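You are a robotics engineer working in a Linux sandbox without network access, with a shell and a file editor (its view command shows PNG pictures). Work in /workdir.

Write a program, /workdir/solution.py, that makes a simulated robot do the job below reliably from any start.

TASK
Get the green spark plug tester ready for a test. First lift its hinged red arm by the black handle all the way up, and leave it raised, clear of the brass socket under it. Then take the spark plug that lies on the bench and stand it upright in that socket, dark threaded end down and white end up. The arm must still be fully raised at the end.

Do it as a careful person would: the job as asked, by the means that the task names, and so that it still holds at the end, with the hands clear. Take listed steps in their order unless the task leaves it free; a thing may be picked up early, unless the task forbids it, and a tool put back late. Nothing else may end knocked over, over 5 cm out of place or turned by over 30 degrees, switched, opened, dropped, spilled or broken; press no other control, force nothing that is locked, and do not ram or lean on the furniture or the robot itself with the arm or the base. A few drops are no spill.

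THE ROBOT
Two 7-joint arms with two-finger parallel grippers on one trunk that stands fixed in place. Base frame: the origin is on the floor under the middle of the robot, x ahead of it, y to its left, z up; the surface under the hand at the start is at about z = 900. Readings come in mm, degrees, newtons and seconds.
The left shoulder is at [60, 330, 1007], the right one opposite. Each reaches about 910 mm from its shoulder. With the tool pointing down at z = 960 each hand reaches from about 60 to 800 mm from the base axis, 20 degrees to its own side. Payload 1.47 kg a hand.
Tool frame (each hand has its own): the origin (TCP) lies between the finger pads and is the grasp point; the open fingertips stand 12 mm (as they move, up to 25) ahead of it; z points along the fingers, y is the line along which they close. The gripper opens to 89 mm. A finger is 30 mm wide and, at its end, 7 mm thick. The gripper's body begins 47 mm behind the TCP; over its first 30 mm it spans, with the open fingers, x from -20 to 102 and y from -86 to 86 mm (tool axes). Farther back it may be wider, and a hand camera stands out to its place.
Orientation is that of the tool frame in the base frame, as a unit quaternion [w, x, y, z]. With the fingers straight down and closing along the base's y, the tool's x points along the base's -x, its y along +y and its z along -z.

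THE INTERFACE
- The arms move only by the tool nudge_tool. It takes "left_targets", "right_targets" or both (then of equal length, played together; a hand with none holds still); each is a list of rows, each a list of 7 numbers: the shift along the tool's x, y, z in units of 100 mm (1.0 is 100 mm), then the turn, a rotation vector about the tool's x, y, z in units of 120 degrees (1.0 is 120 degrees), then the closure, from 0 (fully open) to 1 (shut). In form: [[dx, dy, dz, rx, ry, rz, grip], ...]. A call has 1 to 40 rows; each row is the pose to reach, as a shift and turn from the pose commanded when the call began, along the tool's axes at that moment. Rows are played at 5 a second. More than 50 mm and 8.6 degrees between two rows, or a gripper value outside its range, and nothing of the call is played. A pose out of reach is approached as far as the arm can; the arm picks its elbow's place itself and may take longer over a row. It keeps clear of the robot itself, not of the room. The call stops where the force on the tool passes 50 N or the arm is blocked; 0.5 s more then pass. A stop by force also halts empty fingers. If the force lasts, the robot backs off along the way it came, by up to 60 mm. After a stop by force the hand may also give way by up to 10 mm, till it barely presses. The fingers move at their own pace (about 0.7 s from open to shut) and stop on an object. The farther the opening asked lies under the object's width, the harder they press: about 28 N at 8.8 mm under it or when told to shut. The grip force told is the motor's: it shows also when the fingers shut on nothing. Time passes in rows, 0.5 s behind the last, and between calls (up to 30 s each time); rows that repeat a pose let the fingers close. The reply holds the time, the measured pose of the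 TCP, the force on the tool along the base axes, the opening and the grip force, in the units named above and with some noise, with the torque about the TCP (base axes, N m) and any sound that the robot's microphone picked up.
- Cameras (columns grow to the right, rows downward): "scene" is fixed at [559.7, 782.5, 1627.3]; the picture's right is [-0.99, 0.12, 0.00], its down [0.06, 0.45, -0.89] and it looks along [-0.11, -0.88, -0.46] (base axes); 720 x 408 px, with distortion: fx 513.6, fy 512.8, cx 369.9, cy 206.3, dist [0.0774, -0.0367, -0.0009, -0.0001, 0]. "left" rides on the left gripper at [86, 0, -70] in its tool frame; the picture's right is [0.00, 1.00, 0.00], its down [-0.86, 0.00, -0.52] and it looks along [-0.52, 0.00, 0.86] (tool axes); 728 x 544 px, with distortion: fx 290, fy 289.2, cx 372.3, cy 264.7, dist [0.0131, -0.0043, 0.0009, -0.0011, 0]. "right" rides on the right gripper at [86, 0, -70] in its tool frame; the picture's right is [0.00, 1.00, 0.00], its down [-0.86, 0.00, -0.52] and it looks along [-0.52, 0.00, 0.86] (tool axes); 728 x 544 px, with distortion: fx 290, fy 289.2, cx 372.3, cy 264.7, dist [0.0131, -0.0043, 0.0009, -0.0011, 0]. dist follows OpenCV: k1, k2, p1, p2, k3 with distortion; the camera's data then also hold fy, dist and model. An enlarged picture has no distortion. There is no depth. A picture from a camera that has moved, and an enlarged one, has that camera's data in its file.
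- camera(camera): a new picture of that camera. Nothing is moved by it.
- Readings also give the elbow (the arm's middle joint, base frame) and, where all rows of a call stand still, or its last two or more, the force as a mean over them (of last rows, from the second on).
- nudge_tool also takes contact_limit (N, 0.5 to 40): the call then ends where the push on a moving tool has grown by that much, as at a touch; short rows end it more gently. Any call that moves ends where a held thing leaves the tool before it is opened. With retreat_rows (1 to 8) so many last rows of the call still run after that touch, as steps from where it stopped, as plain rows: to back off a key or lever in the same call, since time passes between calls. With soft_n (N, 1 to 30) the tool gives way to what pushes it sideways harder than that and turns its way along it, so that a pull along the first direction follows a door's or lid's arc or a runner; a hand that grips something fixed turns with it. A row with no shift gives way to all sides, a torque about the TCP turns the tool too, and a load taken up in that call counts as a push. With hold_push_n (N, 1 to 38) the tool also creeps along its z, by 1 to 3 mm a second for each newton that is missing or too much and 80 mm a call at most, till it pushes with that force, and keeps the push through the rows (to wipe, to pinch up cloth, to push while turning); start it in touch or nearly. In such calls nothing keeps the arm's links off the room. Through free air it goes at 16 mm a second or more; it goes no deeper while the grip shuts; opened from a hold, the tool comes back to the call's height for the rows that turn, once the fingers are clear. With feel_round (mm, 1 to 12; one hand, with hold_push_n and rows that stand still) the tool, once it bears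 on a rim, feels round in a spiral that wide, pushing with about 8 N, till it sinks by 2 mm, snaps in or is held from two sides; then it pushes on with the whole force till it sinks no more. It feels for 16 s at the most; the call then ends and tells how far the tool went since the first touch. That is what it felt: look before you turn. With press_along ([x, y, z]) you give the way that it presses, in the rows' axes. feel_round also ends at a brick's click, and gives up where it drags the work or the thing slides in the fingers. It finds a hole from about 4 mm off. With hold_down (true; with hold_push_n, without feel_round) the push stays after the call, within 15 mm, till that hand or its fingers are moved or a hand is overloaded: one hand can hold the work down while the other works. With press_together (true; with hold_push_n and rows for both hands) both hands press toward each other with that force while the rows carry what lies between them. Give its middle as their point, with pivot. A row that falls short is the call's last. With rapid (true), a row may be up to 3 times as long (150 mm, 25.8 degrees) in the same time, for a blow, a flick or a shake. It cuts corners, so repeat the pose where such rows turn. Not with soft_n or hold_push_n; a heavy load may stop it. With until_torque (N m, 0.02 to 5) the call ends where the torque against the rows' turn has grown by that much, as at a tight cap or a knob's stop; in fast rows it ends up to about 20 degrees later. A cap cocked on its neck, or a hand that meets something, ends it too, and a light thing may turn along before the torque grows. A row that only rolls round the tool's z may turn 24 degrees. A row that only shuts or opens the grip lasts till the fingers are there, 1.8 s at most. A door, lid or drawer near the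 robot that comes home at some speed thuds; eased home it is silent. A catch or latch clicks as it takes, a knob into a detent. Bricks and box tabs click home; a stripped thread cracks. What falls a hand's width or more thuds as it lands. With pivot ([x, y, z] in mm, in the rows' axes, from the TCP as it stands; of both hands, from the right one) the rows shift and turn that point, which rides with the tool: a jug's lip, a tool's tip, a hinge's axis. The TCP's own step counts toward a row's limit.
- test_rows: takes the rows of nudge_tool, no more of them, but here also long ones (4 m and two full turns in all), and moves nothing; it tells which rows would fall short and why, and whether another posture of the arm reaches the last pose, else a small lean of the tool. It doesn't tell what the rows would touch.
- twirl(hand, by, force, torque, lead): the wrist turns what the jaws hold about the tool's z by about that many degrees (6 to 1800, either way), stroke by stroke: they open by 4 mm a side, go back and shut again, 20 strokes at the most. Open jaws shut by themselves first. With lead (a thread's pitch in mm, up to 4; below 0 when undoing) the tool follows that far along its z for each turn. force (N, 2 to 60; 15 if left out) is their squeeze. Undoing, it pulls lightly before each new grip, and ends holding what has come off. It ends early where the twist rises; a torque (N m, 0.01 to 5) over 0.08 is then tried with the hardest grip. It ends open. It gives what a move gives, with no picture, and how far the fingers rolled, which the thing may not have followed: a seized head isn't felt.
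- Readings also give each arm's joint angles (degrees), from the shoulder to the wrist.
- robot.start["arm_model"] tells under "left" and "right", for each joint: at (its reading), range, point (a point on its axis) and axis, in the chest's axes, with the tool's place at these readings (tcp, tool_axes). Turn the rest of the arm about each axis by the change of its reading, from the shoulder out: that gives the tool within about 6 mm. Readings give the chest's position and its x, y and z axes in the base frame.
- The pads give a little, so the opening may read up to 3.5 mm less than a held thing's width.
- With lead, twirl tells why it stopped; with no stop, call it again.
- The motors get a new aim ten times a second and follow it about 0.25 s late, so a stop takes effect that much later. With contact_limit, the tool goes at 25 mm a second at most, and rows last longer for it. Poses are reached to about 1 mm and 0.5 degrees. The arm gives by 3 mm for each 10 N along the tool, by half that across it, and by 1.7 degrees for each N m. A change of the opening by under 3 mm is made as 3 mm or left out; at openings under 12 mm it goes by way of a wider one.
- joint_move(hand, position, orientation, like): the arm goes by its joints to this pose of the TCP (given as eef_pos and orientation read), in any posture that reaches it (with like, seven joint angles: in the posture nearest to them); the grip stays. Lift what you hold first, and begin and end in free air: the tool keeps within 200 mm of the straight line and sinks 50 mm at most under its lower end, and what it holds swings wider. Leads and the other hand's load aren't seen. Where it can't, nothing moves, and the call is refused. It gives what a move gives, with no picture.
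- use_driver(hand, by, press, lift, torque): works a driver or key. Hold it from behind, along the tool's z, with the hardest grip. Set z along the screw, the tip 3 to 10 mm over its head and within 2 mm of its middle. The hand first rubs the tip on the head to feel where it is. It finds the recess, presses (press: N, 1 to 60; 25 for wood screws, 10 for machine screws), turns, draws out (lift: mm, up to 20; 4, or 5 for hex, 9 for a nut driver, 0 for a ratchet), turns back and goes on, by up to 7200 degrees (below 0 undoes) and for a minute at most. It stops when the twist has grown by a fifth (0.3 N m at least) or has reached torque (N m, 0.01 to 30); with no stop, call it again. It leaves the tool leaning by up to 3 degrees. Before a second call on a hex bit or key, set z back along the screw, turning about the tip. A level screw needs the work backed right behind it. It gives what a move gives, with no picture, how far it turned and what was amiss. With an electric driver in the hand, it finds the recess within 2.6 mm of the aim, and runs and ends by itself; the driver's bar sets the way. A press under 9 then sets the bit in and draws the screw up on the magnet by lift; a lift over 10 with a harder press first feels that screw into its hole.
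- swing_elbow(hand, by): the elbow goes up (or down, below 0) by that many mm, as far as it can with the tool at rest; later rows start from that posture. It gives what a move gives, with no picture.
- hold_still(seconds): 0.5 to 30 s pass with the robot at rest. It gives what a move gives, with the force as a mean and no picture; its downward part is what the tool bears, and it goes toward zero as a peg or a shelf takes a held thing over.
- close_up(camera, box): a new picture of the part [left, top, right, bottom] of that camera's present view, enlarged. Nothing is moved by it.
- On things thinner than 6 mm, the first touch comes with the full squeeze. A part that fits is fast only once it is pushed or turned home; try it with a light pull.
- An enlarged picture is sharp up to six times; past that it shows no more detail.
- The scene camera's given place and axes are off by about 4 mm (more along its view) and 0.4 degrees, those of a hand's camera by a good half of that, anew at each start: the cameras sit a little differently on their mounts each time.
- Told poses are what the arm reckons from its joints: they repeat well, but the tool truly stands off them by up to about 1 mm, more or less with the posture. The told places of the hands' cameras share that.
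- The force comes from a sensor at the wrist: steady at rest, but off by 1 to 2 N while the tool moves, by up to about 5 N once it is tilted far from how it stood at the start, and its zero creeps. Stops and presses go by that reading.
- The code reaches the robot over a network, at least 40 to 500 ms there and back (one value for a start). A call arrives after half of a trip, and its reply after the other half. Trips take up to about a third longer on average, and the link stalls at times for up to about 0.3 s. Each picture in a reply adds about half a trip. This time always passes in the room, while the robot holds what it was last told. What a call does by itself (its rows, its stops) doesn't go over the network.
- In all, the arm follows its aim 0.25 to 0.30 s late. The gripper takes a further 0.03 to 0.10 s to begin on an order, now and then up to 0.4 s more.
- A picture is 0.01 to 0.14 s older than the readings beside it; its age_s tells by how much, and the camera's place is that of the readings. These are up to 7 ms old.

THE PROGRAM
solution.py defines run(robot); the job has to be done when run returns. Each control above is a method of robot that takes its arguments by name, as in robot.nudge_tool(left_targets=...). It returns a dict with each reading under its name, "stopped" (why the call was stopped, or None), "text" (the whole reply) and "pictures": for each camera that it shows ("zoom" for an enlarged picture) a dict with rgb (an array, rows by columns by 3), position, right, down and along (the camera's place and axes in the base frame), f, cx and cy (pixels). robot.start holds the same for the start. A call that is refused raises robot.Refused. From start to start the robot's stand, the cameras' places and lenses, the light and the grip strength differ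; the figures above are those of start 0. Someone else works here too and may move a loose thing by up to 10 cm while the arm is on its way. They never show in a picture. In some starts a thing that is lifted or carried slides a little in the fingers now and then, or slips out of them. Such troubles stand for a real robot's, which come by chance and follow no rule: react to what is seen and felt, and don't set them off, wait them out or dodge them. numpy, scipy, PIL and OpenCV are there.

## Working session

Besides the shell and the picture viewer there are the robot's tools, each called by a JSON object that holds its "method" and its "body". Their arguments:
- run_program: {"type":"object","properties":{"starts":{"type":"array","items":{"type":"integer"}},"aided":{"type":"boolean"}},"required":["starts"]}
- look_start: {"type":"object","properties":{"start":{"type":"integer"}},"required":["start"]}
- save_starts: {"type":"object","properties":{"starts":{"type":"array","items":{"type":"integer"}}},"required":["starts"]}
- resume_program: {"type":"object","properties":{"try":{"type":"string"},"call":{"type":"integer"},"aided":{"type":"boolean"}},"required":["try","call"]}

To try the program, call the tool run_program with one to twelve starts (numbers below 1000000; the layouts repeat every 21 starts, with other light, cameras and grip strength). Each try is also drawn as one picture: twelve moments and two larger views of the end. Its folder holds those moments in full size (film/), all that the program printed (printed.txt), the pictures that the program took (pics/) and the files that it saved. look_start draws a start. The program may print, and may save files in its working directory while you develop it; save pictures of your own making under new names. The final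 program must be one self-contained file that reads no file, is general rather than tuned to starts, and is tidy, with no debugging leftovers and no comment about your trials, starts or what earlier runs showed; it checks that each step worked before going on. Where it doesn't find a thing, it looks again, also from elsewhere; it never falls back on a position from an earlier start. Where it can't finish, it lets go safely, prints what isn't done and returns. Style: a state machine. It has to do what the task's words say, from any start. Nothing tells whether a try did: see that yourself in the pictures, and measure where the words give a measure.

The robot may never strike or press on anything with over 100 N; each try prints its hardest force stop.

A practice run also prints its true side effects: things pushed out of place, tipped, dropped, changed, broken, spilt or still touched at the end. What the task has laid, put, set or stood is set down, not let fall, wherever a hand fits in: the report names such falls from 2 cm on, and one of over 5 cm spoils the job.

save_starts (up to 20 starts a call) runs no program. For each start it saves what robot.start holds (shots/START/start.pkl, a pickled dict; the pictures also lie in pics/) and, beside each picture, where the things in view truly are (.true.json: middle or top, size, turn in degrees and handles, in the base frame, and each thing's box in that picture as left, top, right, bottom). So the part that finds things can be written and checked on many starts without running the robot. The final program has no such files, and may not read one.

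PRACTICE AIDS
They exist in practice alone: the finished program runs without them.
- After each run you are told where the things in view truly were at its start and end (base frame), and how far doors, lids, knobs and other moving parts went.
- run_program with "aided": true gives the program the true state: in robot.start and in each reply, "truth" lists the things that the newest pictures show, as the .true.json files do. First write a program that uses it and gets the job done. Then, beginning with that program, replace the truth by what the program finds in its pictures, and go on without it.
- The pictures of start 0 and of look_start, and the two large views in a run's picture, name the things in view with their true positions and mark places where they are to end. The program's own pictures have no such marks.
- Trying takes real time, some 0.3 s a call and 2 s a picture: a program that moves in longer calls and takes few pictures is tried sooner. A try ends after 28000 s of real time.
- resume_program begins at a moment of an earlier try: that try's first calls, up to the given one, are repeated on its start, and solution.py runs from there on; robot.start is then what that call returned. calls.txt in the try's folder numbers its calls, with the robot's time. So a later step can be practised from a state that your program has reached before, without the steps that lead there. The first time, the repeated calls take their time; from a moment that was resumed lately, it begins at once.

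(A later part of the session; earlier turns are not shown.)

```bash
cd /workdir; cat dev/stress.py; cat dev/harness.py; cat dev/build.sh; cat runs/014_start4/log.txt | head -200
```

```text
# Practice only: lay the plug at hard places, then let the program go on by itself.
PLACES = None
def hook(job):
    rng = np.random.default_rng(int(abs(job.robot.start['right_eef_pos'][1]) * 10) + SEED)
    todo = [list(p) for p in PLACES]
    carry0 = job.carry_plug
    def carry():
        if not todo: return carry0()
        dx, dy, yaw = todo.pop(0); h = job.worker; L('STRESS', dx, dy, yaw); _G['seq'].append(f'[{dx},{dy},{yaw}]')
        job.visits.clear()
        mid = job.tester.point((CASE_FRONT + dx, dy, 0)); mid[2] = 0
        h.glide(h.pose.shifted(100 * UP), step=20)
        z = job.picked_at.p[2]
        job.reach_down(np.array([*(mid + 22 * heading(yaw))[:2], z + 140]), yaw)
        h.glide(h.pose.shifted(-140 * UP), step=5, touch=4)
        h.open(36); h.back_off(60)
        return State.FIND_PLUG
    job.carry_plug = carry
SEED = 0
PLACES = [(-70, 10, 85), (-40, -30, 170), (-75, 50, 30), (-60, -120, -130), (-70, 0, -60), (-300, 230, -135), (-350, -200, -160), (-200, 0, -90)]


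# ======================= DEV HARNESS =======================
import pickle, builtins, time, traceback
np.set_printoptions(precision=1, suppress=True, linewidth=200)
_G = dict(job=None, n=0, truth={}, state='')
def L(*a):
    with open('log.txt', 'a') as f: builtins.print(*a, file=f)
def _truth():
    T = _G['truth']; s = ''
    if 'spark plug' in T: t = T['spark plug']; s += f" plug {t['centre']} {t['yaw']} {t['tilt']}"
    if 'plug lead arm' in T: s += f" arm {T['plug lead arm']['now']}"
    return s
_call0 = Hand._call
def _call(self, control, **kw):
    def ctl(**k):
        r = control(**k); h = self.name
        for t in r.get('truth', []): _G['truth'][t['name']] = t
        nm = getattr(control, '__name__', '?')
        if r.get('pictures'):
            _G['n'] += 1
            pic = list(r['pictures'].values())[0]
            pickle.dump(dict(pic=pic, truth=dict(_G['truth']), hand=k.get('camera'), pose={x.name: (x.pose.p, x.pose.R) for x in _G['job'].hands}), open(f"v{_G['n']:02d}_{_G['state'].lower()}.pkl", 'wb'))
            L(f"         pic v{_G['n']:02d} {k.get('camera')}", _truth())
        else:
            L(f"{r['clock']:6.1f}   {'jump' if 'position' in k else 'rows'} {h[0]}", r[h + '_eef_pos'], 'F', r[h + '_ft_force'], 'gap', r[h + '_finger_gap'], [round(v) for v in r[h + '_joint angles']], _truth(), (r['stopped'] or '')[:90])
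        return r
    try: return _call0(self, ctl, **kw)
    except self.robot.Refused as e: L('   REFUSED', str(e)[:200]); raise
Hand._call = _call
_fit0 = fit
def fit(views, parts, guess, *a, **k):
    P, s = _fit0(views, parts, guess, *a, **k)
    if not _G.get('quiet'): L('      fit', len(parts), f'{s:.2f}', P.p, 'd', P.p - guess.p, 'turn', guess.step_to(P)[1])
    return P, s
_spot0 = spot_plugs
def spot_plugs(*a, **k):
    _G['quiet'] = 1; r = _spot0(*a, **k); _G['quiet'] = 0
    L('      spot', ' | '.join(f'{s:.2f} {P.point(PLUG_MIDDLE)} {bearing(P.z):.0f}' for s, P in r[:3])); return r
_ang0 = arm_angle
def arm_angle(*a):
    _G['quiet'] = 1; r = _ang0(*a); _G['quiet'] = 0; L('      angle', np.round(r, 2).tolist()); return r
def _wrap(st):
    f = getattr(Job, st.name.lower())
    def g(self):
        _G['state'] = st.name; _G['seq'].append(st.name); L(st.name)
        r = f(self)
        if st.name == 'ALIGN_PLUG': L('      held', self.held.p, 'tilt', round(np.degrees(np.arcsin(self.held.z[2])), 1), 'socket', self.socket.p)
        return r
    setattr(Job, st.name.lower(), g)
for _s in State:
    if _s is not State.DONE: _wrap(_s)
NORMAL = 'FIND_TESTER MEASURE_ARM GRIP_HANDLE RAISE_ARM CHECK_ARM FIND_PLUG INSPECT_PLUG PICK_PLUG CARRY_PLUG ALIGN_PLUG SEAT_PLUG CHECK_PLUG CHECK_ARM'.split()
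def hook(job): pass
def run(robot):
    _G.update(n=0, truth={t['name']: t for t in robot.start.get('truth', [])}, seq=[])
    job = _G['job'] = Job(robot); hook(job)
    try: job.run()
    finally:
        print('normal' if _G['seq'] == NORMAL else ' '.join(s.lower().replace('_plug', '') for s in _G['seq']), round(job.worker.readings['clock']))
#!/bin/bash
cd /workdir; if [ "$1" = clean ]; then cp dev/clean.py solution.py; else cat dev/clean.py dev/harness.py "$@" > solution.py; fi; python3 -m py_compile solution.py
FIND_TESTER
      fit 1 0.72 [ 858.8   -2.1 1112.5] d [-8.8 -0.2  3.5] turn [ 0.   0.  -0.6]
MEASURE_ARM
   3.3   jump l [522.2, 301.9, 1263.2] F [-1.0, 0.3, -0.4] gap 88.8 [-15, -32, -2, 135, 97, 59, -105]  plug [400.0, 40.0, 909.0] 0.0 90 arm -0.0 
   9.3   jump r [567.9, -79.0, 1202.6] F [-1.2, -2.5, -1.8] gap 88.8 [35, -16, -7, 124, -116, 22, 118]  plug [400.0, 40.0, 909.0] 0.0 90 arm -0.0 
         pic v01 right  plug [400.0, 40.0, 909.0] 0.0 90 arm -0.0
  11.8   rows r [569.5, 50.9, 1202.5] F [-0.9, -2.5, -1.6] gap 88.8 [44, 4, 9, 104, -93, 58, 107]  plug [400.0, 40.0, 909.0] 0.0 90 arm -0.0 
         pic v02 right  plug [400.0, 40.0, 909.0] 0.0 90 arm -0.0
      fit 1 0.72 [ 859.6    2.9 1107. ] d [ 0.8  5.  -5.6] turn [0.  0.  0.9]
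GRIP_HANDLE
  13.7   rows r [569.4, 50.8, 1202.5] F [-0.8, -2.4, -1.4] gap 80.0 [44, 4, 9, 104, -93, 58, 107]  plug [400.0, 40.0, 909.0] 0.0 90 arm -0.0 
  16.3   rows r [656.0, 2.3, 1109.9] F [-1.0, -2.6, -1.7] gap 80.0 [37, 14, 2, 111, -129, 55, 140]  plug [400.0, 40.0, 909.0] 0.0 90 arm -0.0 
  19.1   rows r [705.0, 1.9, 1109.6] F [-1.0, -2.6, -1.7] gap 80.0 [34, 21, 2, 101, -131, 50, 140]  plug [400.0, 40.0, 909.0] 0.0 90 arm -0.0 
  20.8   rows r [705.5, 0.5, 1110.2] F [1.9, -3.6, -0.6] gap 48.0 [34, 21, 2, 101, -132, 50, 140]  plug [400.0, 40.0, 909.0] 0.0 90 arm -0.0 
RAISE_ARM
  22.4   rows r [705.6, 0.6, 1110.2] F [-1.7, -6.4, 0.0] gap 48.0 [34, 21, 2, 101, -132, 50, 140]  plug [400.0, 40.0, 909.0] 0.0 90 arm -0.0 
  24.3   rows r [707.4, 0.7, 1131.7] F [-1.7, -5.0, -3.1] gap 48.0 [34, 20, 2, 100, -131, 49, 138]  plug [400.0, 40.0, 909.0] 0.0 90 arm 9.4 
  26.3   rows r [714.5, 0.8, 1157.5] F [-0.9, -4.2, -2.9] gap 48.0 [33, 20, 2, 97, -130, 47, 135]  plug [400.0, 40.0, 909.0] 0.0 90 arm 21.0 
  28.3   rows r [725.2, 0.9, 1179.0] F [-0.3, -4.7, -3.4] gap 48.0 [32, 20, 1, 93, -129, 45, 134]  plug [400.0, 40.0, 909.0] 0.0 90 arm 31.5 
  30.2   rows r [739.8, 0.8, 1198.0] F [-2.1, -3.1, -3.2] gap 48.0 [32, 22, 1, 88, -128, 42, 131]  plug [400.0, 40.0, 909.0] 0.0 90 arm 41.9 
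  32.1   rows r [758.0, 0.7, 1214.7] F [-3.0, -3.8, -1.9] gap 48.0 [30, 25, 1, 82, -128, 40, 129]  plug [400.0, 40.0, 909.0] 0.0 90 arm 52.6 
  34.1   rows r [778.0, 0.8, 1227.2] F [-2.1, -3.6, -2.3] gap 48.0 [29, 29, 1, 74, -127, 38, 127]  plug [400.0, 40.0, 909.0] 0.0 90 arm 62.8 
  36.1   rows r [800.5, 0.8, 1236.1] F [-1.8, -3.3, -2.4] gap 48.0 [28, 34, 1, 66, -126, 35, 125]  plug [400.0, 40.0, 909.0] 0.0 90 arm 73.3 
  38.0   rows r [825.3, 0.8, 1240.6] F [-1.0, -2.3, -3.0] gap 48.0 [26, 41, 2, 56, -124, 32, 122]  plug [400.0, 40.0, 909.0] 0.0 90 arm 83.8 
  42.3   rows r [854.4, 0.9, 1240.6] F [-0.9, -4.2, -2.0] gap 48.0 [24, 52, 4, 39, -120, 29, 114]  plug [400.0, 40.0, 909.0] 0.0 90 arm 95.0 stopped in row 18 (right hand): the force on the tool changed by as much as was asked; the
  43.8   rows r [854.9, 1.6, 1240.6] F [-1.3, -2.9, -1.6] gap 79.6 [24, 52, 4, 39, -120, 29, 115]  plug [400.0, 40.0, 909.0] 0.0 90 arm 95.0 
  46.0   rows r [795.7, 0.3, 1227.3] F [-0.8, -2.5, -2.1] gap 79.6 [29, 33, 0, 70, -130, 38, 130]  plug [400.0, 40.0, 909.0] 0.0 90 arm 95.0 
  49.6   rows r [549.8, -37.9, 1219.1] F [-1.2, -2.8, -1.7] gap 79.6 [32, -16, 4, 124, -123, 31, 129]  plug [400.0, 40.0, 909.0] 0.0 90 arm 95.0 
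CHECK_ARM
         pic v03 left  plug [400.0, 40.0, 909.0] 0.0 90 arm 95.0
      angle [95.37, 0.73]
FIND_PLUG
  56.5   jump r [370.6, -50.3, 1240.2] F [0.0, -0.2, 0.1] gap 79.6 [40, -2, 2, 72, 0, 109, -138]  plug [400.0, 40.0, 909.0] 0.0 90 arm 95.0 
         pic v04 right  plug [400.0, 40.0, 909.0] 0.0 90 arm 95.0
      spot 1.25 [400.5  35.3 909. ] 90 | 0.75 [402.7  67.  909. ] -93 | 0.61 [216.4 -65.2 909. ] 58
      spot 
INSPECT_PLUG
  61.0   jump r [400.3, -4.8, 1038.9] F [-0.3, -0.2, 0.0] gap 79.6 [38, -2, 5, 107, 0, 75, -46]  plug [400.0, 40.0, 909.0] 0.0 90 arm 95.0 
         pic v05 right  plug [400.0, 40.0, 909.0] 0.0 90 arm 95.0
      spot 1.14 [397.5  37.3 909. ] 90 | 0.72 [397.9  50.  909. ] -92 | 0.65 [399.6  68.7 909. ] -98
      spot 
PICK_PLUG
  63.8   rows r [400.4, -4.9, 1039.2] F [-0.3, 0.1, -0.1] gap 35.6 [38, -2, 5, 107, 0, 75, -46]  plug [400.0, 40.0, 909.0] 0.0 90 arm 95.0 
  65.1   rows r [397.5, 60.0, 1033.5] F [-0.1, -0.1, 0.2] gap 35.6 [41, 7, 9, 98, -1, 75, -40]  plug [400.0, 40.0, 909.0] 0.0 90 arm 95.0 
  70.1   rows r [397.0, 58.8, 932.8] F [-0.1, 0.0, 0.1] gap 35.6 [41, 10, 9, 110, -2, 59, -40]  plug [400.0, 40.0, 909.0] 0.0 90 arm 95.0 
  72.0   rows r [396.9, 58.7, 924.8] F [-0.5, -0.2, 0.6] gap 35.2 [46, 11, 3, 111, 0, 58, -41]  plug [400.0, 40.0, 909.0] 0.0 90 arm 95.0 stopped in row 6 (right hand): the force on the tool changed by as much as was asked; the 
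  73.0   rows r [398.1, 59.8, 926.0] F [-0.3, 0.2, 0.2] gap 35.6 [46, 11, 3, 110, 0, 59, -41]  plug [400.0, 40.0, 909.0] 0.0 90 arm 95.0 
         pic v06 right  plug [400.0, 40.0, 909.0] 0.0 90 arm 95.0
      fit 4 0.59 [398.6  -6.  909. ] d [ 1.  -3.2  0. ] turn [1.3 0.  0. ]
  75.2   rows r [397.9, 59.9, 926.1] F [-0.4, 0.0, 0.1] gap 12.0 [46, 11, 4, 110, 0, 59, -41]  plug [398.0, 40.0, 909.0] 0.0 90 arm 95.0 
STRESS -70 10 85
  77.0   rows r [397.5, 59.2, 1025.7] F [0.0, 0.1, -0.5] gap 12.0 [45, 7, 4, 99, 0, 74, -41]  plug [398.0, 39.0, 1009.0] 0.0 90 arm 95.0 
   REFUSED it found no way there; nothing moved
  80.1   rows r [597.8, 37.8, 1060.0] F [-0.4, -0.4, -0.6] gap 12.0 [35, 52, -2, 24, 1, 104, -52]  plug [596.0, 17.0, 1043.0] -5.0 90 arm 95.0 
RECOVER
PUT_BACK_PLUG
  82.5   jump r [397.2, 59.9, 1035.9] F [-0.2, -0.3, -0.2] gap 12.0 [46, 7, 3, 97, 0, 76, -41]  plug [398.0, 39.0, 1019.0] 0.0 90 arm 95.0 
  83.9   rows r [398.7, 60.2, 966.3] F [-0.1, 0.3, 0.1] gap 12.0 [46, 9, 3, 106, 0, 65, -42]  plug [399.0, 40.0, 949.0] 1.0 90 arm 95.0 
  87.9   rows r [399.0, 60.7, 925.9] F [-0.4, -0.3, 0.3] gap 12.0 [45, 11, 4, 110, 0, 59, -41]  plug [399.0, 40.0, 909.0] 0.0 90 arm 95.0 stopped in row 16 (right hand): the force on the tool changed by as much as was asked; the
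  89.2   rows r [398.7, 59.6, 925.9] F [-0.3, 0.0, 0.0] gap 47.6 [45, 11, 4, 110, 0, 59, -42]  plug [399.0, 40.0, 909.0] 1.0 90 arm 95.0 
  92.2   rows r [399.2, 59.4, 1015.9] F [-0.3, 0.1, 0.3] gap 47.6 [45, 8, 4, 100, 0, 73, -42]  plug [399.0, 40.0, 909.0] 1.0 90 arm 95.0 
FIND_PLUG
  95.0   jump r [369.5, -50.5, 1239.7] F [-0.1, 0.1, -0.2] gap 47.6 [38, -2, 4, 73, 0, 109, -138]  plug [399.0, 40.0, 909.0] 1.0 90 arm 95.0 
         pic v07 right  plug [399.0, 40.0, 909.0] 1.0 90 arm 95.0
      spot 1.22 [400.1  35.5 909. ] 91 | 0.73 [402.3  67.  909. ] -93 | 0.66 [555.  216.7 909. ] 5
      spot 
INSPECT_PLUG
  99.9   jump r [400.7, -5.0, 1038.8] F [-0.1, 0.2, 0.0] gap 47.2 [36, -2, 7, 107, 0, 75, -48]  plug [399.0, 40.0, 909.0] 1.0 90 arm 95.0 
         pic v08 right  plug [399.0, 40.0, 909.0] 1.0 90 arm 95.0
      spot 1.16 [396.9  37.1 909. ] 91 | 0.73 [397.1  50.  909. ] -92 | 0.65 [398.7  68.2 909. ] -98
      spot 
PICK_PLUG
 102.5   rows r [400.7, -4.5, 1038.8] F [-0.2, 0.0, 0.2] gap 35.2 [36, -2, 7, 107, 0, 75, -48]  plug [399.0, 40.0, 909.0] 1.0 90 arm 95.0 
 103.9   rows r [396.4, 59.4, 1034.2] F [-0.2, 0.2, -0.4] gap 35.6 [39, 7, 10, 97, -1, 76, -41]  plug [399.0, 40.0, 909.0] 1.0 90 arm 95.0 
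 108.8   rows r [397.3, 58.8, 932.7] F [0.0, 0.2, -0.1] gap 35.2 [45, 10, 5, 110, -1, 60, -41]  plug [399.0, 40.0, 909.0] 1.0 90 arm 95.0 
 110.8   rows r [396.3, 58.8, 924.8] F [-0.4, 0.5, 0.1] gap 35.6 [45, 11, 5, 111, -1, 58, -41]  plug [399.0, 40.0, 909.0] 1.0 90 arm 95.0 stopped in row 6 (right hand): the force on the tool changed by as much as was asked; the 
 111.7   rows r [396.8, 59.7, 926.0] F [-0.3, 0.1, 0.0] gap 35.2 [44, 11, 5, 110, -1, 59, -42]  plug [399.0, 40.0, 909.0] 1.0 90 arm 95.0 
         pic v09 right  plug [399.0, 40.0, 909.0] 1.0 90 arm 95.0
      fit 4 0.58 [397.9  -5.9 909. ] d [ 0.1 -3.   0. ] turn [-0.4  0.   0. ]
 114.0   rows r [396.6, 59.5, 925.8] F [-0.3, 0.1, -0.1] gap 11.6 [44, 11, 5, 110, -1, 59, -42]  plug [397.0, 40.0, 909.0] 1.0 90 arm 95.0 
STRESS -40 -30 170
 115.9   rows r [396.5, 58.7, 1025.7] F [-0.2, 0.3, -0.8] gap 11.6 [44, 7, 6, 99, 0, 74, -42]  plug [397.0, 39.0, 1009.0] 1.0 90 arm 95.0 
   REFUSED it found no way there; nothing moved
 119.3   rows r [632.4, -21.2, 1064.9] F [-0.1, 0.3, -0.7] gap 11.6 [27, 52, 7, 22, -6, 105, -137]  plug [651.0, -27.0, 1048.0] 76.0 90 arm 95.0 
RECOVER
PUT_BACK_PLUG
 122.2   jump r [396.3, 59.1, 1035.6] F [0.1, 0.1, -0.6] gap 11.6 [46, 7, 3, 97, 0, 76, -42]  plug [397.0, 39.0, 1019.0] 1.0 90 arm 95.0 
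 123.5   rows r [396.6, 60.1, 965.6] F [-0.1, -0.1, -0.3] gap 11.6 [46, 9, 3, 106, 0, 65, -42]  plug [397.0, 40.0, 949.0] 1.0 90 arm 95.0 
 127.5   rows r [396.7, 60.5, 925.5] F [-0.4, 0.2, 0.2] gap 11.6 [46, 11, 4, 110, -1, 59, -42]  plug [397.0, 41.0, 909.0] 1.0 90 arm 95.0 stopped in row 16 (right hand): the force on the tool changed by as much as was asked; the
 129.0   rows r [396.7, 60.5, 925.6] F [-0.3, 0.4, 0.0] gap 46.4 [46, 11, 4, 110, -1, 59, -42]  plug [397.0, 41.0, 909.0] 2.0 90 arm 95.0 
 132.0   rows r [397.1, 60.3, 1015.2] F [-0.2, 0.2, -0.2] gap 46.4 [45, 8, 4, 100, 0, 73, -42]  plug [397.0, 41.0, 909.0] 2.0 90 arm 95.0 
FIND_PLUG
 134.8   jump r [369.9, -50.4, 1239.8] F [-0.4, 0.2, -0.1] gap 46.4 [38, -2, 4, 73, 0, 109, -138]  plug [397.0, 41.0, 909.0] 2.0 90 arm 95.0 
         pic v10 right  plug [397.0, 41.0, 909.0] 2.0 90 arm 95.0
      spot 1.21 [398.6  35.7 909. ] 92 | 0.73 [400.3  67.3 909. ] -94 | 0.62 [577.1 553.6 909. ] 12
      spot 
INSPECT_PLUG
 139.7   jump r [400.2, -4.3, 1038.8] F [-0.3, 0.4, -0.2] gap 46.4 [36, -2, 7, 107, 0, 74, -48]  plug [397.0, 41.0, 909.0] 2.0 90 arm 95.0 
         pic v11 right  plug [397.0, 41.0, 909.0] 2.0 90 arm 95.0
      spot 1.20 [395.2  37.6 909. ] 91 | 0.73 [395.3  50.3 909. ] -90 | 0.60 [397.   68.7 909. ] -98
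      spot 
PICK_PLUG
 142.3   rows r [400.2, -4.2, 1039.0] F [-0.5, 0.2, 0.0] gap 35.2 [36, -2, 7, 107, 0, 74, -48]  plug [397.0, 41.0, 909.0] 2.0 90 arm 95.0 
 143.6   rows r [394.4, 60.5, 1033.5] F [-0.3, 0.6, 0.0] gap 35.2 [40, 7, 10, 98, -1, 76, -41]  plug [397.0, 41.0, 909.0] 2.0 90 arm 95.0 
 148.6   rows r [394.4, 58.9, 932.8] F [-0.4, 0.1, 0.2] gap 35.2 [45, 10, 4, 111, -1, 59, -41]  plug [397.0, 41.0, 909.0] 2.0 90 arm 95.0 
 150.6   rows r [394.5, 58.8, 924.7] F [-0.5, 0.1, 0.4] gap 35.2 [45, 10, 4, 112, -1, 58, -41]  plug [397.0, 41.0, 909.0] 2.0 90 arm 95.0 stopped in row 6 (right hand): the force on the tool changed by as much as was asked; the 
 151.6   rows r [394.6, 60.2, 925.5] F [-0.4, 0.2, 0.0] gap 35.6 [46, 11, 4, 111, -2, 59, -41]  plug [397.0, 41.0, 909.0] 2.0 90 arm 95.0 
         pic v12 right  plug [397.0, 41.0, 909.0] 2.0 90 arm 95.0
      fit 4 0.60 [397.  -5. 909.] d [ 0.8 -2.6  0. ] turn [1.3 0.  0. ]
 153.8   rows r [394.6, 60.1, 925.6] F [-0.5, 0.3, 0.0] gap 12.0 [46, 11, 4, 111, -2, 59, -41]  plug [395.0, 40.0, 909.0] 2.0 90 arm 95.0 
STRESS -75 50 30
 155.6   rows r [394.8, 59.6, 1026.5] F [-0.2, 0.5, -0.5] gap 12.0 [45, 7, 5, 99, -1, 74, -42]  plug [396.0, 40.0, 1010.0] 2.0 90 arm 95.0 
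   REFUSED it found no way there; nothing moved
 158.3   rows r [584.6, 61.3, 1053.8] F [0.0, -0.1, -1.0] gap 12.0 [37, 54, -2, 21, 2, 105, -9]  plug [571.0, 47.0, 1037.0] -44.0 89 arm 95.0 
RECOVER
PUT_BACK_PLUG
 160.8   jump r [394.3, 59.7, 1036.0] F [-0.5, 0.1, -0.6] gap 12.0 [46, 7, 3, 98, 0, 76, -42]  plug [395.0, 40.0, 1019.0] 3.0 89 arm 95.0 
 162.2   rows r [395.1, 60.7, 965.2] F [-0.3, 0.4, -0.2] gap 12.0 [46, 9, 4, 107, -1, 65, -41]  plug [396.0, 41.0, 949.0] 2.0 90 arm 95.0 
 166.1   rows r [394.9, 60.9, 925.5] F [0.0, 0.3, 0.7] gap 12.0 [46, 11, 4, 111, -1, 59, -41]  plug [396.0, 41.0, 909.0] 2.0 90 arm 95.0 stopped in row 16 (right hand): the force on the tool changed by as much as was asked; the
 167.6   rows r [394.9, 60.9, 925.5] F [-0.3, 0.1, 0.1] gap 47.6 [46, 11, 4, 111, -1, 59, -41]  plug [396.0, 41.0, 909.0] 2.0 90 arm 95.0 
 170.6   rows r [394.0, 61.1, 1015.4] F [-0.5, 0.1, -0.4] gap 47.2 [45, 7, 5, 100, -1, 73, -41]  plug [396.0, 41.0, 909.0] 2.0 90 arm 95.0 
FIND_PLUG
 173.4   jump r [369.8, -50.3, 1240.4] F [-0.2, 0.3, 0.2] gap 47.2 [38, -2, 4, 73, 0, 109, -138]  plug [396.0, 41.0, 909.0] 2.0 90 arm 95.0 
         pic v13 right  plug [396.0, 41.0, 909.0] 2.0 90 arm 95.0
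      spot 1.22 [396.3  35.6 909. ] 92 | 0.74 [397.7  67.4 909. ] -92 | 0.59 [ 610.5 -532.2  909. ] 134
      spot 
INSPECT_PLUG
 178.2   jump r [396.8, -4.3, 1038.4] F [-0.3, 0.5, 0.0] gap 47.2 [36, -2, 7, 107, 0, 75, -48]  plug [396.0, 41.0, 909.0] 2.0 90 arm 95.0 
         pic v14 right  plug [396.0, 41.0, 909.0] 2.0 90 arm 95.0
      spot 1.16 [393.3  37.7 909. ] 92 | 0.68 [393.6  50.6 909. ] -91 | 0.63 [396.2  53.2 909. ] -98
      spot 
PICK_PLUG
 181.1   rows r [396.9, -4.3, 1038.8] F [-0.5, 0.3, 0.1] gap 35.2 [36, -2, 7, 107, 0, 75, -48]  plug [396.0, 41.0, 909.0] 2.0 90 arm 95.0 
 182.4   rows r [392.1, 59.9, 1034.4] F [-0.4, 0.2, 0.3] gap 35.6 [40, 7, 11, 98, -2, 76, -42]  plug [396.0, 41.0, 909.0] 2.0 90 arm 95.0 
 187.4   rows r [393.0, 59.8, 932.8] F [-0.2, 0.3, 0.1] gap 35.2 [45, 10, 5, 111, -1, 60, -42]  plug [396.0, 41.0, 909.0] 2.0 90 arm 95.0 
 189.5   rows r [392.8, 59.7, 924.7] F [-0.2, 0.7, 0.5] gap 35.2 [44, 10, 5, 111, -1, 58, -42]  plug [396.0, 41.0, 909.0] 2.0 90 arm 95.0 stopped in row 7 (right hand): the force on the tool changed by as much as was asked; the 
 190.5   rows r [392.2, 59.9, 925.9] F [-0.2, 0.3, -0.1] gap 35.6 [44, 10, 5, 111, -1, 59, -42]  plug [396.0, 41.0, 909.0] 2.0 90 arm 95.0 
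         pic v15 right  plug [396.0, 41.0, 909.0] 2.0 90 arm 95.0
      fit 4 0.59 [395.5  -4.9 909. ] d [ 0.5 -2.6  0. ] turn [0.2 0.  0. ]
 192.6   rows r [392.5, 59.7, 925.8] F [-0.4, 0.6, 0.0] gap 12.0 [45, 10, 5, 111, -1, 58, -42]  plug [393.0, 40.0, 909.0] 2.0 90 arm 95.0 
STRESS -60 -120 -130
 194.5   rows r [391.8, 58.9, 1026.7] F [-0.6, 0.6, -0.6] gap 12.0 [44, 6, 6, 100, -1, 74, -42]  plug [393.0, 39.0, 1010.0] 2.0 90 arm 95.0 
 199.1   jump r [630.7, -134.6, 1065.8] F [-0.8, 0.9, -0.7] gap 12.0 [30, 29, -18, 63, 8, 89, 144]  plug [643.0, -121.0, 1049.0] 140.0 90 arm 95.0 
 205.5   rows r [631.4, -135.1, 925.8] F [-0.3, 0.4, -0.3] gap 12.0 [32, 29, -17, 86, 9, 67, 143]  plug [643.0, -121.0, 909.0] 140.0 90 arm 95.0 
 206.9   rows r [631.5, -135.1, 925.8] F [-0.5, 0.3, -0.1] gap 35.6 [32, 29, -17, 86, 9, 66, 143]  plug [643.0, -121.0, 909.0] 140.0 90 arm 95.0 
 209.0   rows r [631.7, -135.4, 985.6] F [-0.3, 0.6, -0.2] gap 35.2 [32, 27, -18, 78, 8, 76, 144]  plug [643.0, -121.0, 909.0] 140.0 90 arm 95.0 
FIND_PLUG
 215.5   jump r [370.0, -50.1, 1240.3] F [-0.2, 0.3, -0.2] gap 35.6 [32, -2, 10, 73, 0, 109, -138]  plug [643.0, -121.0, 909.0] 140.0 90 arm 95.0 
         pic v16 right  plug [643.0, -121.0, 909.0] 140.0 90 arm 95.0
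      spot 0.74 [ 632.1 -132.   909. ] 38 | 0.73 [ 657.  -105.6  909. ] -128 | 0.65 [606.3 560.1 909. ] -159
      spot 0.42 [ 722.9   74.5 1027. ] 179
 222.5   jump r [590.1, -39.9, 1169.6] F [-1.4, -1.4, -1.1] gap 35.2 [5, -4, 29, 107, -40, 40, 58]  plug [643.0, -121.0, 909.0] 140.0 90 arm 95.0 
         pic v17 right  plug [643.0, -121.0, 909.0] 140.0 90 arm 95.0
      spot 0.55 [ 643.5 -116.8  909. ] -128 | 0.54 [681.6 288.5 909. ] -98 | 0.46 [681.7 267.2 909. ] -97
      spot 
 229.7   jump r [430.3, -260.1, 1220.3] F [-0.4, 0.1, -0.1] gap 35.6 [17, -12, -5, 87, -1, 105, -168]  plug [643.0, -121.0, 909.0] 140.0 90 arm 95.0 
         pic v18 right  plug [643.0, -121.0, 909.0] 140.0 90 arm 95.0
      spot 1.21 [ 645.9 -123.6  909. ] -130 | 0.73 [ 629.2 -140.4  909. ] 38 | 0.71 [ 615.  -546.3  909. ] -173
      spot 0.71 [ 896.4   64.9 1027. ] -147 | 0.59 [ 869.7   33.3 1027. ] 61
FETCH_PLUG
 236.8   jump r [565.7, -124.0, 1037.6] F [-1.3, -1.2, -1.0] gap 35.6 [0, -10, 23, 131, -34, 22, 52]  plug [643.0, -121.0, 909.0] 140.0 90 arm 95.0 
 238.4   rows r [565.5, -124.1, 1038.2] F [-1.3, -0.9, -1.1] gap 88.8 [0, -10, 23, 131, -33, 22, 51]  plug [643.0, -121.0, 909.0] 140.0 90 arm 95.0 
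         pic v19 right  plug [643.0, -121.0, 909.0] 140.0 90 arm 95.0
      spot 1.13 [ 642.2 -117.5  909. ] -130 | 0.59 [ 624.1 -137.5  909. ] 42
      spot 
 240.6   rows r [581.5, -117.7, 986.6] F [-0.9, -1.1, -0.9] gap 88.8 [-3, -1, 26, 130, -51, 18, 67]  plug [643.0, -121.0, 909.0] 140.0 90 arm 95.0 
 244.9   rows r [642.5, -117.5, 924.2] F [-1.2, -1.2, -1.0] gap 88.8 [-4, 17, 25, 118, -73, 19, 82]  plug [643.0, -121.0, 909.0] 140.0 90 arm 95.0 
 246.9   rows r [642.3, -117.3, 919.2] F [-1.1, -1.2, -0.5] gap 88.8 [-4, 17, 25, 117, -74, 19, 84]  plug [643.0, -121.0, 909.0] 140.0 90 arm 95.0 stopped in row 6 (right hand): the force on the tool changed by as much as was asked; the 
 247.8   rows r [642.1, -117.4, 925.2] F [-1.2, -1.2, -0.7] gap 88.8 [-4, 16, 25, 118, -73, 19, 82]  plug [643.0, -121.0, 909.0] 140.0 90 arm 95.0 
 249.8   rows r [642.4, -116.6, 928.9] F [-1.6, -0.3, 3.6] gap 26.8 [-4, 16, 26, 117, -72, 20, 81]  plug [641.0, -123.0, 909.0] 118.0 90 arm 95.0 
 254.0   rows r [509.7, -30.1, 952.9] F [-1.5, -0.8, -1.4] gap 26.8 [-1, 0, 39, 131, -61, 27, 88]  plug [508.0, -36.0, 933.0] 119.0 90 arm 95.0 
 256.8   rows r [509.6, -30.3, 928.7] F [-1.1, -1.1, -0.7] gap 26.8 [0, 3, 38, 131, -69, 28, 95]  plug [508.0, -36.0, 909.0] 119.0 90 arm 95.0 stopped in row 10 (right hand): the force on the tool changed by as much as was asked; the
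 258.4   rows r [509.6, -30.3, 928.7] F [-1.0, -1.1, -0.8] gap 61.2 [0, 3, 38, 131, -69, 28, 95]  plug [508.0, -36.0, 909.0] 119.0 90 arm 95.0 
 261.4   rows r [449.2, -30.7, 996.0] F [-0.7, -1.0, -0.8] gap 61.2 [8, -16, 36, 139, -40, 29, 75]  plug [508.0, -36.0, 909.0] 119.0 90 arm 95.0 
FIND_PLUG
 266.5   jump r [370.5, -49.7, 1240.1] F [-0.6, 0.7, 0.1] gap 61.2 [25, -2, 16, 72, 1, 109, -138]  plug [508.0, -36.0, 909.0] 119.0 90 arm 95.0 
         pic v20 right  plug [508.0, -36.0, 909.0] 119.0 90 arm 95.0
      spot 1.17 [510.6 -38.1 909. ] -151 | 0.71 [489.1 -47.9 909. ] 18 | 0.60 [611.2 564.5 909. ] -152
      spot 
INSPECT_PLUG
 270.1   jump r [545.2, -18.5, 1039.0] F [-0.4, 0.2, 0.3] gap 61.2 [21, 21, 16, 79, -5, 81, -173]  plug [508.0, -36.0, 909.0] 119.0 90 arm 95.0 
         pic v21 right  plug [508.0, -36.0, 909.0] 119.0 90 arm 95.0
      spot 0.98 [510.4 -34.6 909. ] -146 | 0.63 [489.2 -49.5 909. ] 32
      spot 
PICK_PLUG
 272.4   rows r [545.6, -18.8, 1038.8] F [-0.6, 0.3, -0.3] gap 36.4 [21, 21, 16, 79, -5, 81, -173]  plug [508.0, -36.0, 909.0] 119.0 90 arm 95.0 
 273.7   rows r [491.4, -46.8, 1033.8] F [-1.1, 0.1, -0.3] gap 36.4 [-7, 9, 44, 98, -7, 75, -176]  plug [508.0, -36.0, 909.0] 119.0 90 arm 95.0 
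 278.7   rows r [492.5, -46.9, 933.3] F [-0.5, 0.3, -0.1] gap 36.4 [-6, 15, 42, 108, -11, 62, -173]  plug [508.0, -36.0, 909.0] 119.0 90 arm 95.0 
 280.9   rows r [492.3, -47.2, 924.6] F [-0.3, 0.2, 0.1] gap 36.4 [-6, 15, 42, 110, -11, 59, -173]  plug [508.0, -36.0, 909.0] 119.0 90 arm 95.0 stopped in row 7 (right hand): the force on the tool changed by as much as was asked; the 
 281.9   rows r [491.5, -47.0, 925.7] F [-0.8, 0.4, 0.2] gap 36.4 [-6, 15, 42, 110, -11, 60, -173]  plug [508.0, -36.0, 909.0] 119.0 90 arm 95.0 
         pic v22 right  plug [508.0, -36.0, 909.0] 119.0 90 arm 95.0
      fit 4 0.75 [547.4 -16.7 909. ] d [ 3.8 -4.4  0. ] turn [-5.3  0.   0. ]
 284.2   rows r [491.6, -47.0, 925.7] F [-0.5, 0.2, 0.2] gap 11.6 [-6, 15, 42, 110, -11, 60, -173]  plug [508.0, -36.0, 909.0] 124.0 90 arm 95.0 
STRESS -70 0 -60
 286.2   rows r [491.5, -46.0, 1026.1] F [-0.6, 0.5, -0.8] gap 11.6 [-7, 10, 44, 98, -7, 75, -176]  plug [508.0, -36.0, 1010.0] 124.0 90 arm 95.0 
   REFUSED it found no way there; nothing moved
 289.0   rows r [545.6, -36.0, 1040.2] F [-0.6, 0.2, -0.6] gap 11.6 [-9, 82, 127, 76, -91, 128, -175]  plug [554.0, -19.0, 1024.0] 154.0 90 arm 95.0 
RECOVER
PUT_BACK_PLUG
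 297.6   jump r [491.6, -47.3, 1035.9] F [-0.8, 0.3, -0.5] gap 11.6 [66, 9, -35, 97, 5, 76, 176]  plug [508.0, -37.0, 1019.0] 124.0 90 arm 95.0 
```

```bash
cd /workdir; sed -n 338,560p dev/clean.py
```

```text
class Hand:
    """One arm with its gripper and camera."""

    MAX_GAP = 89.0

    def __init__(self, robot, readings, name):
        self.robot, self.readings, self.name = robot, readings, name
        self.side = 1 if name == "right" else -1
        self.opening = self.MAX_GAP
        self.holding = False
        self.start_view = View(robot.start["pictures"][name])
        self.mount = self.pose.inverse() * self.start_view.camera

    @property
    def pose(self):
        w, x, y, z = self.readings[self.name + "_orientation"]
        return Pose(self.readings[self.name + "_eef_pos"], Rotation.from_quat([x, y, z, w]).as_matrix())

    @property
    def force(self):
        return np.array(self.readings[self.name + "_ft_force"], float)

    @property
    def gap(self):
        return self.readings[self.name + "_finger_gap"]

    @property
    def wrist_roll(self):
        return self.readings[self.name + "_joint angles"][6]

    def _call(self, control, **arguments):
        """Make a call, keep its readings and tell whether it was stopped."""
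        self.readings.update(control(**arguments))
        if self.holding and self.gap < self.opening + 2.5:
            self.holding = False
            raise Slipped
        return bool(self.readings["stopped"])

    def _play(self, rows, **options):
        closure = 1 - self.opening / self.MAX_GAP
        rows = [[*map(float, shift / 100), *map(float, rotation / 120), closure] for shift, rotation in rows]
        return self._call(self.robot.nudge_tool, **{self.name + "_targets": rows}, **options)

    def glide(self, *goals, step=25.0, touch=None, settle=0, start=None):
        """Go straight through the goals, `step` mm a row; tell whether a `touch` of so many N ended it."""
        path = [start or self.pose]
        for goal in goals:
            first = path[-1]
            shift, rotation = first.step_to(goal)
            count = max(np.linalg.norm(shift) / step, np.linalg.norm(rotation) / 7, 1)
            path += [first * Pose(shift * k, turn(rotation * k))
                     for k in np.linspace(0, 1, int(np.ceil(count)) + 1)[1:]]
        path += [path[-1]] * settle
        options = {"contact_limit": touch} if touch else {}
        for i in range(0, len(path) - 1, 40):
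            if self._play([path[i].step_to(pose) for pose in path[i + 1:i + 41]], **options):
                if touch:
                    return True
                raise Blocked
        if not self.pose.close_to(goals[-1], 8, 5):
            raise Blocked
        return False

    def jump(self, goal, posture):
        """Go through free air to the goal, with the joints as near the posture as may be."""
        x, y, z, w = Rotation.from_matrix(goal.R).as_quat().tolist()
        try:
            self._call(self.robot.joint_move, hand=self.name, position=goal.p.tolist(),
                       orientation=[w, x, y, z], like=[float(angle) for angle in posture])
        except self.robot.Refused:
            self.glide(goal)
        if not self.pose.close_to(goal, 8, 5):
            raise Blocked

    def open(self, opening=MAX_GAP):
        self.opening, self.holding = opening, False
        self._play([(np.zeros(3), np.zeros(3))] * 2)

    def grasp(self, width=None):
        """Close the fingers; tell whether they met something, and of that width if one is given."""
        self.opening = max(width - 13, 0.0) if width else 0.0
        self._play([(np.zeros(3), np.zeros(3))] * 3)
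        self.holding = abs(self.gap - width) < 3.5 if width else self.gap > 3
        return self.holding

    def back_off(self, distance):
        """Draw the fingers straight back, as far as the arm can."""
        self._play([(-k * distance * UP, np.zeros(3)) for k in np.linspace(0, 1, int(distance / 8) + 1)[1:]])

    def set_down(self, depth):
        """Lower what is held till it touches, and let go of it."""
        self.glide(self.pose.shifted(-depth * UP), step=3, touch=4)
        self.open(min(self.gap + 35, self.MAX_GAP))
        self.back_off(90)

    def look(self, camera=None):
        camera = camera or self.name
        self._call(self.robot.camera, camera=camera)
        return View(self.readings["pictures"][camera])

    def close_up(self, point, radius):
        """An enlarged picture of what lies within the radius of a point."""
        lens, local = self.start_view, (self.pose * self.mount).inverse().point(point)
        half = np.clip(lens.f[0] * radius / local[2], 46, 270) * np.array([4 / 3, 1])
        middle = np.clip(lens.centre + lens.f * local[:2] / local[2], half, lens.size - half)
        self._call(self.robot.close_up, camera=self.name,
                   box=[int(edge) for edge in (*(middle - half), *(middle + half))])
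        return View(self.readings["pictures"]["zoom"])


# ------------------------------------------------------------------- the job

# Joint angles near the wanted postures; they are the same for both arms.
HANDLE_POSTURE = (15, 10, 20, 110, -130, 55, 130)
SOCKET_POSTURE = (0, 10, 18, 108, 120, 45, -130)

# Where a right hand works and a left hand watches: the place from the socket's
# floor, then the yaw and pitch of the fingers.  They are mirrored for the left.
ARM_VIEWS = (((-200, -80, 179), 10, -8), ((-200, 50, 179), -5, -8))
CLEAR_OF_ARM = ((-220, -40, 200), 10, 0)
OVER_OPEN_BENCH = ((-260, -30, 80), 50, 0)
BEFORE_SOCKET = ((-129, -153, 90), 50, 0)
CLEAR_OF_PLUG = ((-96, -115, 100), 50, 0)
PARKED = ((-250, 300, 240), -40, 0)
WATCHING = (((-115, 96, 110), -40, -8), ((-135, 80, 100), -30, -5))

# From where a right hand looks for things: its place, and the yaw and lean of `reach_down`.
SURVEYS = (((370, -50, 1240), 180, 0), ((590, -40, 1170), 0, 50), ((430, -260, 1220), 180, 0),
           ((480, 80, 1240), 180, 0), ((330, -60, 1150), 90, 0))

# The room that a hand with its fingers down takes: round them, and toward its camera.
HAND_RADIUS, CAMERA_REACH = 63.0, 103.0
FETCH_LEAN = 42.0
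HOVER = SOCKET_DEPTH + 20
MAX_VISITS = 8


class State(Enum):
    FIND_TESTER = auto()
    MEASURE_ARM = auto()
    GRIP_HANDLE = auto()
    RAISE_ARM = auto()
    CHECK_ARM = auto()
    FIND_PLUG = auto()
    INSPECT_PLUG = auto()
    FETCH_PLUG = auto()
    PICK_PLUG = auto()
    CARRY_PLUG = auto()
    ALIGN_PLUG = auto()
    SEAT_PLUG = auto()
    CHECK_PLUG = auto()
    RETAKE_PLUG = auto()
    PUT_BACK_PLUG = auto()
    RECOVER = auto()
    GIVE_UP = auto()
    DONE = auto()


class Job:
    """The state machine: each state is the method of its name and returns the next state."""

    def __init__(self, robot):
        self.robot = robot
        readings = dict(robot.start)
        self.hands = [Hand(robot, readings, name) for name in ("right", "left")]
        self.worker, self.watcher = self.hands
        self.visits = Counter()
        self.tester = self.socket = None
        self.plug = None        # the plug's pose where it was last seen lying or standing
        self.held = None        # the plug's pose in the worker's frame
        self.picked_at = None   # the worker's pose when it took the plug up
        self.false_plugs = []
        self.angle = 0.0
        self.free_force = None  # what the worker's wrist reads beside the handle, touching nothing
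        self.arm_raised = self.plug_stands = False

    def run(self):
        state = State.FIND_TESTER
        while state is not State.DONE:
            self.visits[state] += 1
            if self.visits[state] > MAX_VISITS:
                state = State.GIVE_UP
            try:
                state = getattr(self, state.name.lower())()
            except (Slipped, Blocked, self.robot.Refused) as trouble:
                print(f"{state.name}: {type(trouble).__name__.lower()} {trouble}")
                state = State.DONE if state is State.GIVE_UP else State.RECOVER
        self.report()

    def report(self):
        if not self.arm_raised:
            print("Not done: the tester's arm isn't known to be fully raised.")
        if not self.plug_stands:
            print("Not done: the spark plug isn't known to stand in the socket.")
        if self.arm_raised and self.plug_stands:
            print("Done: the arm is fully raised and the spark plug stands in the socket.")

    # ---- places

    def work_near(self, place):
        """Let the hand on that side work and the other one watch."""
        self.worker, self.watcher = self.hands if place[1] < 150 else self.hands[::-1]

    def station(self, offset, yaw, pitch):
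        side = self.worker.side
        return self.tester * Pose(SOCKET_FLOOR + np.multiply(offset, (1, side, 1)),
                                  axes(heading(side * yaw, pitch), UP))

    def park_watcher(self):
        parked = self.station(*PARKED)
        if not self.watcher.pose.close_to(parked, 20, 10):
            self.watcher.jump(parked, SOCKET_POSTURE)

    def reach_down(self, place, yaw, lean=0.0):
        """Bring the worker to a place, fingers down but for a lean toward `yaw`, its camera's side."""
        hand = self.worker
        shoulder = hand.side * bearing(place - (60, -330 * hand.side, 0))
        roll = np.clip(wrap(shoulder - hand.side * yaw), -170, 170)
        hand.jump(Pose(place, leaning(yaw, lean)), (shoulder, 8, 0, 96, 0, 76 - lean, roll))

    def survey(self, number):
        place, yaw, lean = SURVEYS[number % len(SURVEYS)]
        self.reach_down(np.multiply(place, (1, self.worker.side, 1)), yaw * self.worker.side, lean)
```

```bash
cd /workdir; grep -n "STRESS" runs/014_start4/log.txt; awk '/STRESS -350/{f=1} f' runs/014_start4/log.txt | cut -c1-230 | head -75
```

```text
51:STRESS -70 10 85
81:STRESS -40 -30 170
111:STRESS -75 50 30
141:STRESS -60 -120 -130
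194:STRESS -70 0 -60
224:STRESS -300 230 -135
250:STRESS -350 -200 -160
370:STRESS -200 0 -90
STRESS -350 -200 -160
 383.5   rows l [384.9, 213.0, 1026.1] F [-0.2, -0.5, -0.9] gap 12.0 [27, -26, -6, 132, -3, 74, -117]  plug [403.0, 228.0, 1009.0] 130.0 90 arm 95.0 
 386.6   jump l [335.1, -207.4, 1066.8] F [0.1, -0.3, -0.4] gap 12.0 [60, 28, 4, 62, -2, 90, -96]  plug [358.0, -200.0, 1049.0] 110.0 90 arm 95.0 
 393.3   rows l [335.3, -207.0, 926.4] F [-0.1, -0.8, 0.4] gap 12.0 [61, 28, 3, 86, -2, 66, -96]  plug [358.0, -199.0, 909.0] 110.0 90 arm 95.0 stopped in row 28 (left hand): the force on the tool changed by as much as was asked; 
 395.6   rows l [335.1, -208.1, 926.7] F [0.0, -0.3, 0.1] gap 35.6 [61, 28, 3, 86, -2, 66, -96]  plug [358.0, -199.0, 909.0] 110.0 90 arm 95.0 
 397.8   rows l [334.7, -208.2, 986.7] F [0.2, -0.3, -0.2] gap 35.6 [60, 26, 4, 78, -2, 75, -96]  plug [358.0, -199.0, 909.0] 110.0 90 arm 95.0 
FIND_PLUG
 399.6   jump l [369.6, 50.3, 1240.6] F [0.0, -0.3, 0.0] gap 35.6 [42, -2, 0, 72, 0, 109, -138]  plug [358.0, -199.0, 909.0] 110.0 90 arm 95.0 
         pic v29 left  plug [358.0, -199.0, 909.0] 110.0 90 arm 95.0
      spot 0.87 [ 355.3 -198.7  909. ] -158 | 0.86 [ 860.  -556.9  909. ] 94 | 0.67 [565.3 424.7 909. ] 170
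      spot 
 406.2   jump l [589.8, 40.4, 1170.2] F [-0.1, -0.1, -0.8] gap 35.6 [-1, -4, 35, 107, -39, 39, 57]  plug [358.0, -199.0, 909.0] 110.0 90 arm 95.0 
         pic v30 left  plug [358.0, -199.0, 909.0] 110.0 90 arm 95.0
      spot 0.56 [419.3 273.6 909. ] 75 | 0.56 [ 416.8 -205.7  909. ] -75 | 0.44 [419.5 167.  909. ] -78
      spot 
 413.3   jump l [429.9, 260.2, 1220.5] F [-0.2, -0.5, 0.0] gap 35.6 [19, -12, -6, 87, -1, 105, -168]  plug [358.0, -199.0, 909.0] 110.0 90 arm 95.0 
         pic v31 left  plug [358.0, -199.0, 909.0] 110.0 90 arm 95.0
      spot 0.75 [938.8 532.2 909. ] -147 | 0.69 [926.3 527.8 909. ] 17 | 0.66 [564.2 419.1 909. ] 8
      spot 0.63 [ 869.4  -60.5 1027. ] 129 | 0.53 [ 854.3  -50.4 1027. ] -39
   REFUSED it found no way there; nothing moved
 418.6   rows l [467.1, 5.2, 1233.7] F [0.0, -0.2, -0.1] gap 35.6 [37, 33, 5, 23, -3, 124, -140]  plug [358.0, -199.0, 909.0] 110.0 90 arm 95.0 
RECOVER
 419.8   rows l [467.1, 5.4, 1234.4] F [-0.1, -0.4, -0.3] gap 35.6 [37, 32, 5, 24, -3, 123, -140]  plug [358.0, -199.0, 909.0] 110.0 90 arm 95.0 
FIND_PLUG
 421.7   jump l [369.7, 50.3, 1239.7] F [-0.4, -0.3, 0.5] gap 35.6 [36, -2, 6, 73, 0, 109, -138]  plug [358.0, -199.0, 909.0] 110.0 90 arm 95.0 
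         pic v32 left  plug [358.0, -199.0, 909.0] 110.0 90 arm 95.0
      spot 0.66 [556.7 424.3 909. ] 173 | 0.57 [682.9 261.1 909. ] -98 | 0.54 [ 605.4 -538.3  909. ] 142
      spot 
 428.6   jump l [590.1, 40.4, 1169.7] F [-0.4, -0.2, -0.8] gap 35.6 [-4, -4, 38, 107, -39, 40, 57]  plug [358.0, -199.0, 909.0] 110.0 90 arm 95.0 
         pic v33 left  plug [358.0, -199.0, 909.0] 110.0 90 arm 95.0
      spot 0.60 [ 428.1 -203.   909. ] -92 | 0.57 [418.1 270.8 909. ] 75 | 0.56 [515.3 223.1 909. ] 2
      spot 
 435.9   jump l [429.6, 260.0, 1219.6] F [0.1, -0.4, -0.1] gap 35.6 [20, -12, -8, 88, -2, 105, -168]  plug [358.0, -199.0, 909.0] 110.0 90 arm 95.0 
         pic v34 left  plug [358.0, -199.0, 909.0] 110.0 90 arm 95.0
      spot 0.76 [938.7 532.2 909. ] -146 | 0.72 [ 757.6 -409.2  909. ] 151 | 0.71 [925.6 526.6 909. ] 18
      spot 0.60 [ 871.   -62.9 1027. ] 128 | 0.53 [ 853.3  -49.9 1027. ] -40 | 0.44 [ 808.6    9.6 1027. ] 157
   REFUSED it found no way there; nothing moved
 441.0   rows l [467.9, 8.2, 1234.3] F [0.2, -0.5, -0.2] gap 35.6 [37, 35, 4, 19, -3, 126, -141]  plug [358.0, -199.0, 909.0] 110.0 90 arm 95.0 
RECOVER
 441.9   rows l [467.0, 8.9, 1235.1] F [-0.3, -0.5, -0.2] gap 35.6 [37, 34, 4, 22, -3, 125, -141]  plug [358.0, -199.0, 909.0] 110.0 90 arm 95.0 
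FIND_PLUG
 443.9   jump l [369.6, 50.1, 1240.0] F [-0.1, -0.4, 0.0] gap 35.6 [37, -2, 5, 73, 0, 109, -138]  plug [358.0, -199.0, 909.0] 110.0 90 arm 95.0 
         pic v35 left  plug [358.0, -199.0, 909.0] 110.0 90 arm 95.0
      spot 0.66 [564.4 425.1 909. ] 170 | 0.63 [559.  424.7 909. ] 173 | 0.56 [215.7  58.8 909. ] -60
      spot 
 450.8   jump l [589.7, 40.5, 1169.9] F [-0.2, -0.2, -0.9] gap 35.6 [-2, -4, 36, 107, -39, 39, 57]  plug [358.0, -199.0, 909.0] 110.0 90 arm 95.0 
         pic v36 left  plug [358.0, -199.0, 909.0] 110.0 90 arm 95.0
      spot 0.56 [420.2 275.2 909. ] 76 | 0.56 [ 418.5 -205.   909. ] -76 | 0.49 [422.3 -21.9 909. ] 81
      spot 
 458.4   jump l [429.8, 260.1, 1219.7] F [0.1, -0.2, -0.3] gap 35.6 [18, -12, -6, 88, -1, 105, -168]  plug [358.0, -199.0, 909.0] 110.0 90 arm 95.0 
         pic v37 left  plug [358.0, -199.0, 909.0] 110.0 90 arm 95.0
      spot 0.75 [941.9 534.7 909. ] -148 | 0.74 [ 757.3 -409.2  909. ] 152 | 0.69 [924.2 526.6 909. ] 20
      spot 0.67 [ 869.5  -60.4 1027. ] 128 | 0.53 [ 866.3  -59.5 1027. ] -37
   REFUSED it found no way there; nothing moved
 463.4   rows l [466.4, 5.7, 1233.7] F [-0.4, -0.8, -0.5] gap 35.6 [36, 32, 8, 25, -5, 123, -140]  plug [358.0, -199.0, 909.0] 110.0 90 arm 95.0 
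RECOVER
 464.4   rows l [466.4, 6.2, 1234.0] F [0.0, -0.3, 0.1] gap 35.6 [36, 32, 8, 24, -5, 124, -140]  plug [358.0, -199.0, 909.0] 110.0 90 arm 95.0 
FIND_PLUG
 466.3   jump l [370.2, 50.5, 1239.8] F [-0.1, -0.6, -0.8] gap 35.6 [36, -2, 6, 72, 0, 109, -138]  plug [358.0, -199.0, 909.0] 110.0 90 arm 95.0 
         pic v38 left  plug [358.0, -199.0, 909.0] 110.0 90 arm 95.0
      spot 0.87 [ 356.  -198.4  909. ] -158 | 0.86 [ 859.8 -556.3  909. ] 94 | 0.65 [565.8 425.1 909. ] 170
      spot 
 473.0   jump l [589.8, 39.9, 1170.0] F [-0.2, -0.2, -1.3] gap 35.6 [-2, -4, 36, 106, -39, 40, 57]  plug [358.0, -199.0, 909.0] 110.0 90 arm 95.0 
         pic v39 left  plug [358.0, -199.0, 909.0] 110.0 90 arm 95.0
      spot 0.57 [418.1 270.8 909. ] 75 | 0.56 [ 417.6 -202.9  909. ] -75 | 0.48 [420.4 -21.1 909. ] 82
      spot 
 480.2   jump l [429.6, 260.1, 1220.1] F [0.0, 0.0, 0.0] gap 35.6 [16, -12, -5, 87, -1, 105, -168]  plug [358.0, -199.0, 909.0] 110.0 90 arm 95.0 
         pic v40 left  plug [358.0, -199.0, 909.0] 110.0 90 arm 95.0
      spot 0.77 [943.1 536.2 909. ] -148 | 0.74 [ 757.4 -408.8  909. ] 152 | 0.72 [927.3 530.1 909. ] 17
      spot 0.64 [ 873.8  -62.  1027. ] 128 | 0.49 [ 858.9  -62.9 1027. ] -22 | 0.39 [ 815.1   12.6 1027. ] -62
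   REFUSED it found no way there; nothing moved
 485.7   rows l [465.6, 5.6, 1232.4] F [0.4, -0.7, -0.3] gap 35.6 [35, 30, 10, 28, -6, 122, -140]  plug [358.0, -199.0, 909.0] 110.0 90 arm 95.0 
RECOVER
 486.8   rows l [464.2, 5.9, 1235.4] F [-0.3, -0.5, -0.5] gap 35.6 [37, 35, 9, 19, -7, 126, -140]  plug [358.0, -199.0, 909.0] 110.0 90 arm 95.0 
FIND_PLUG
```

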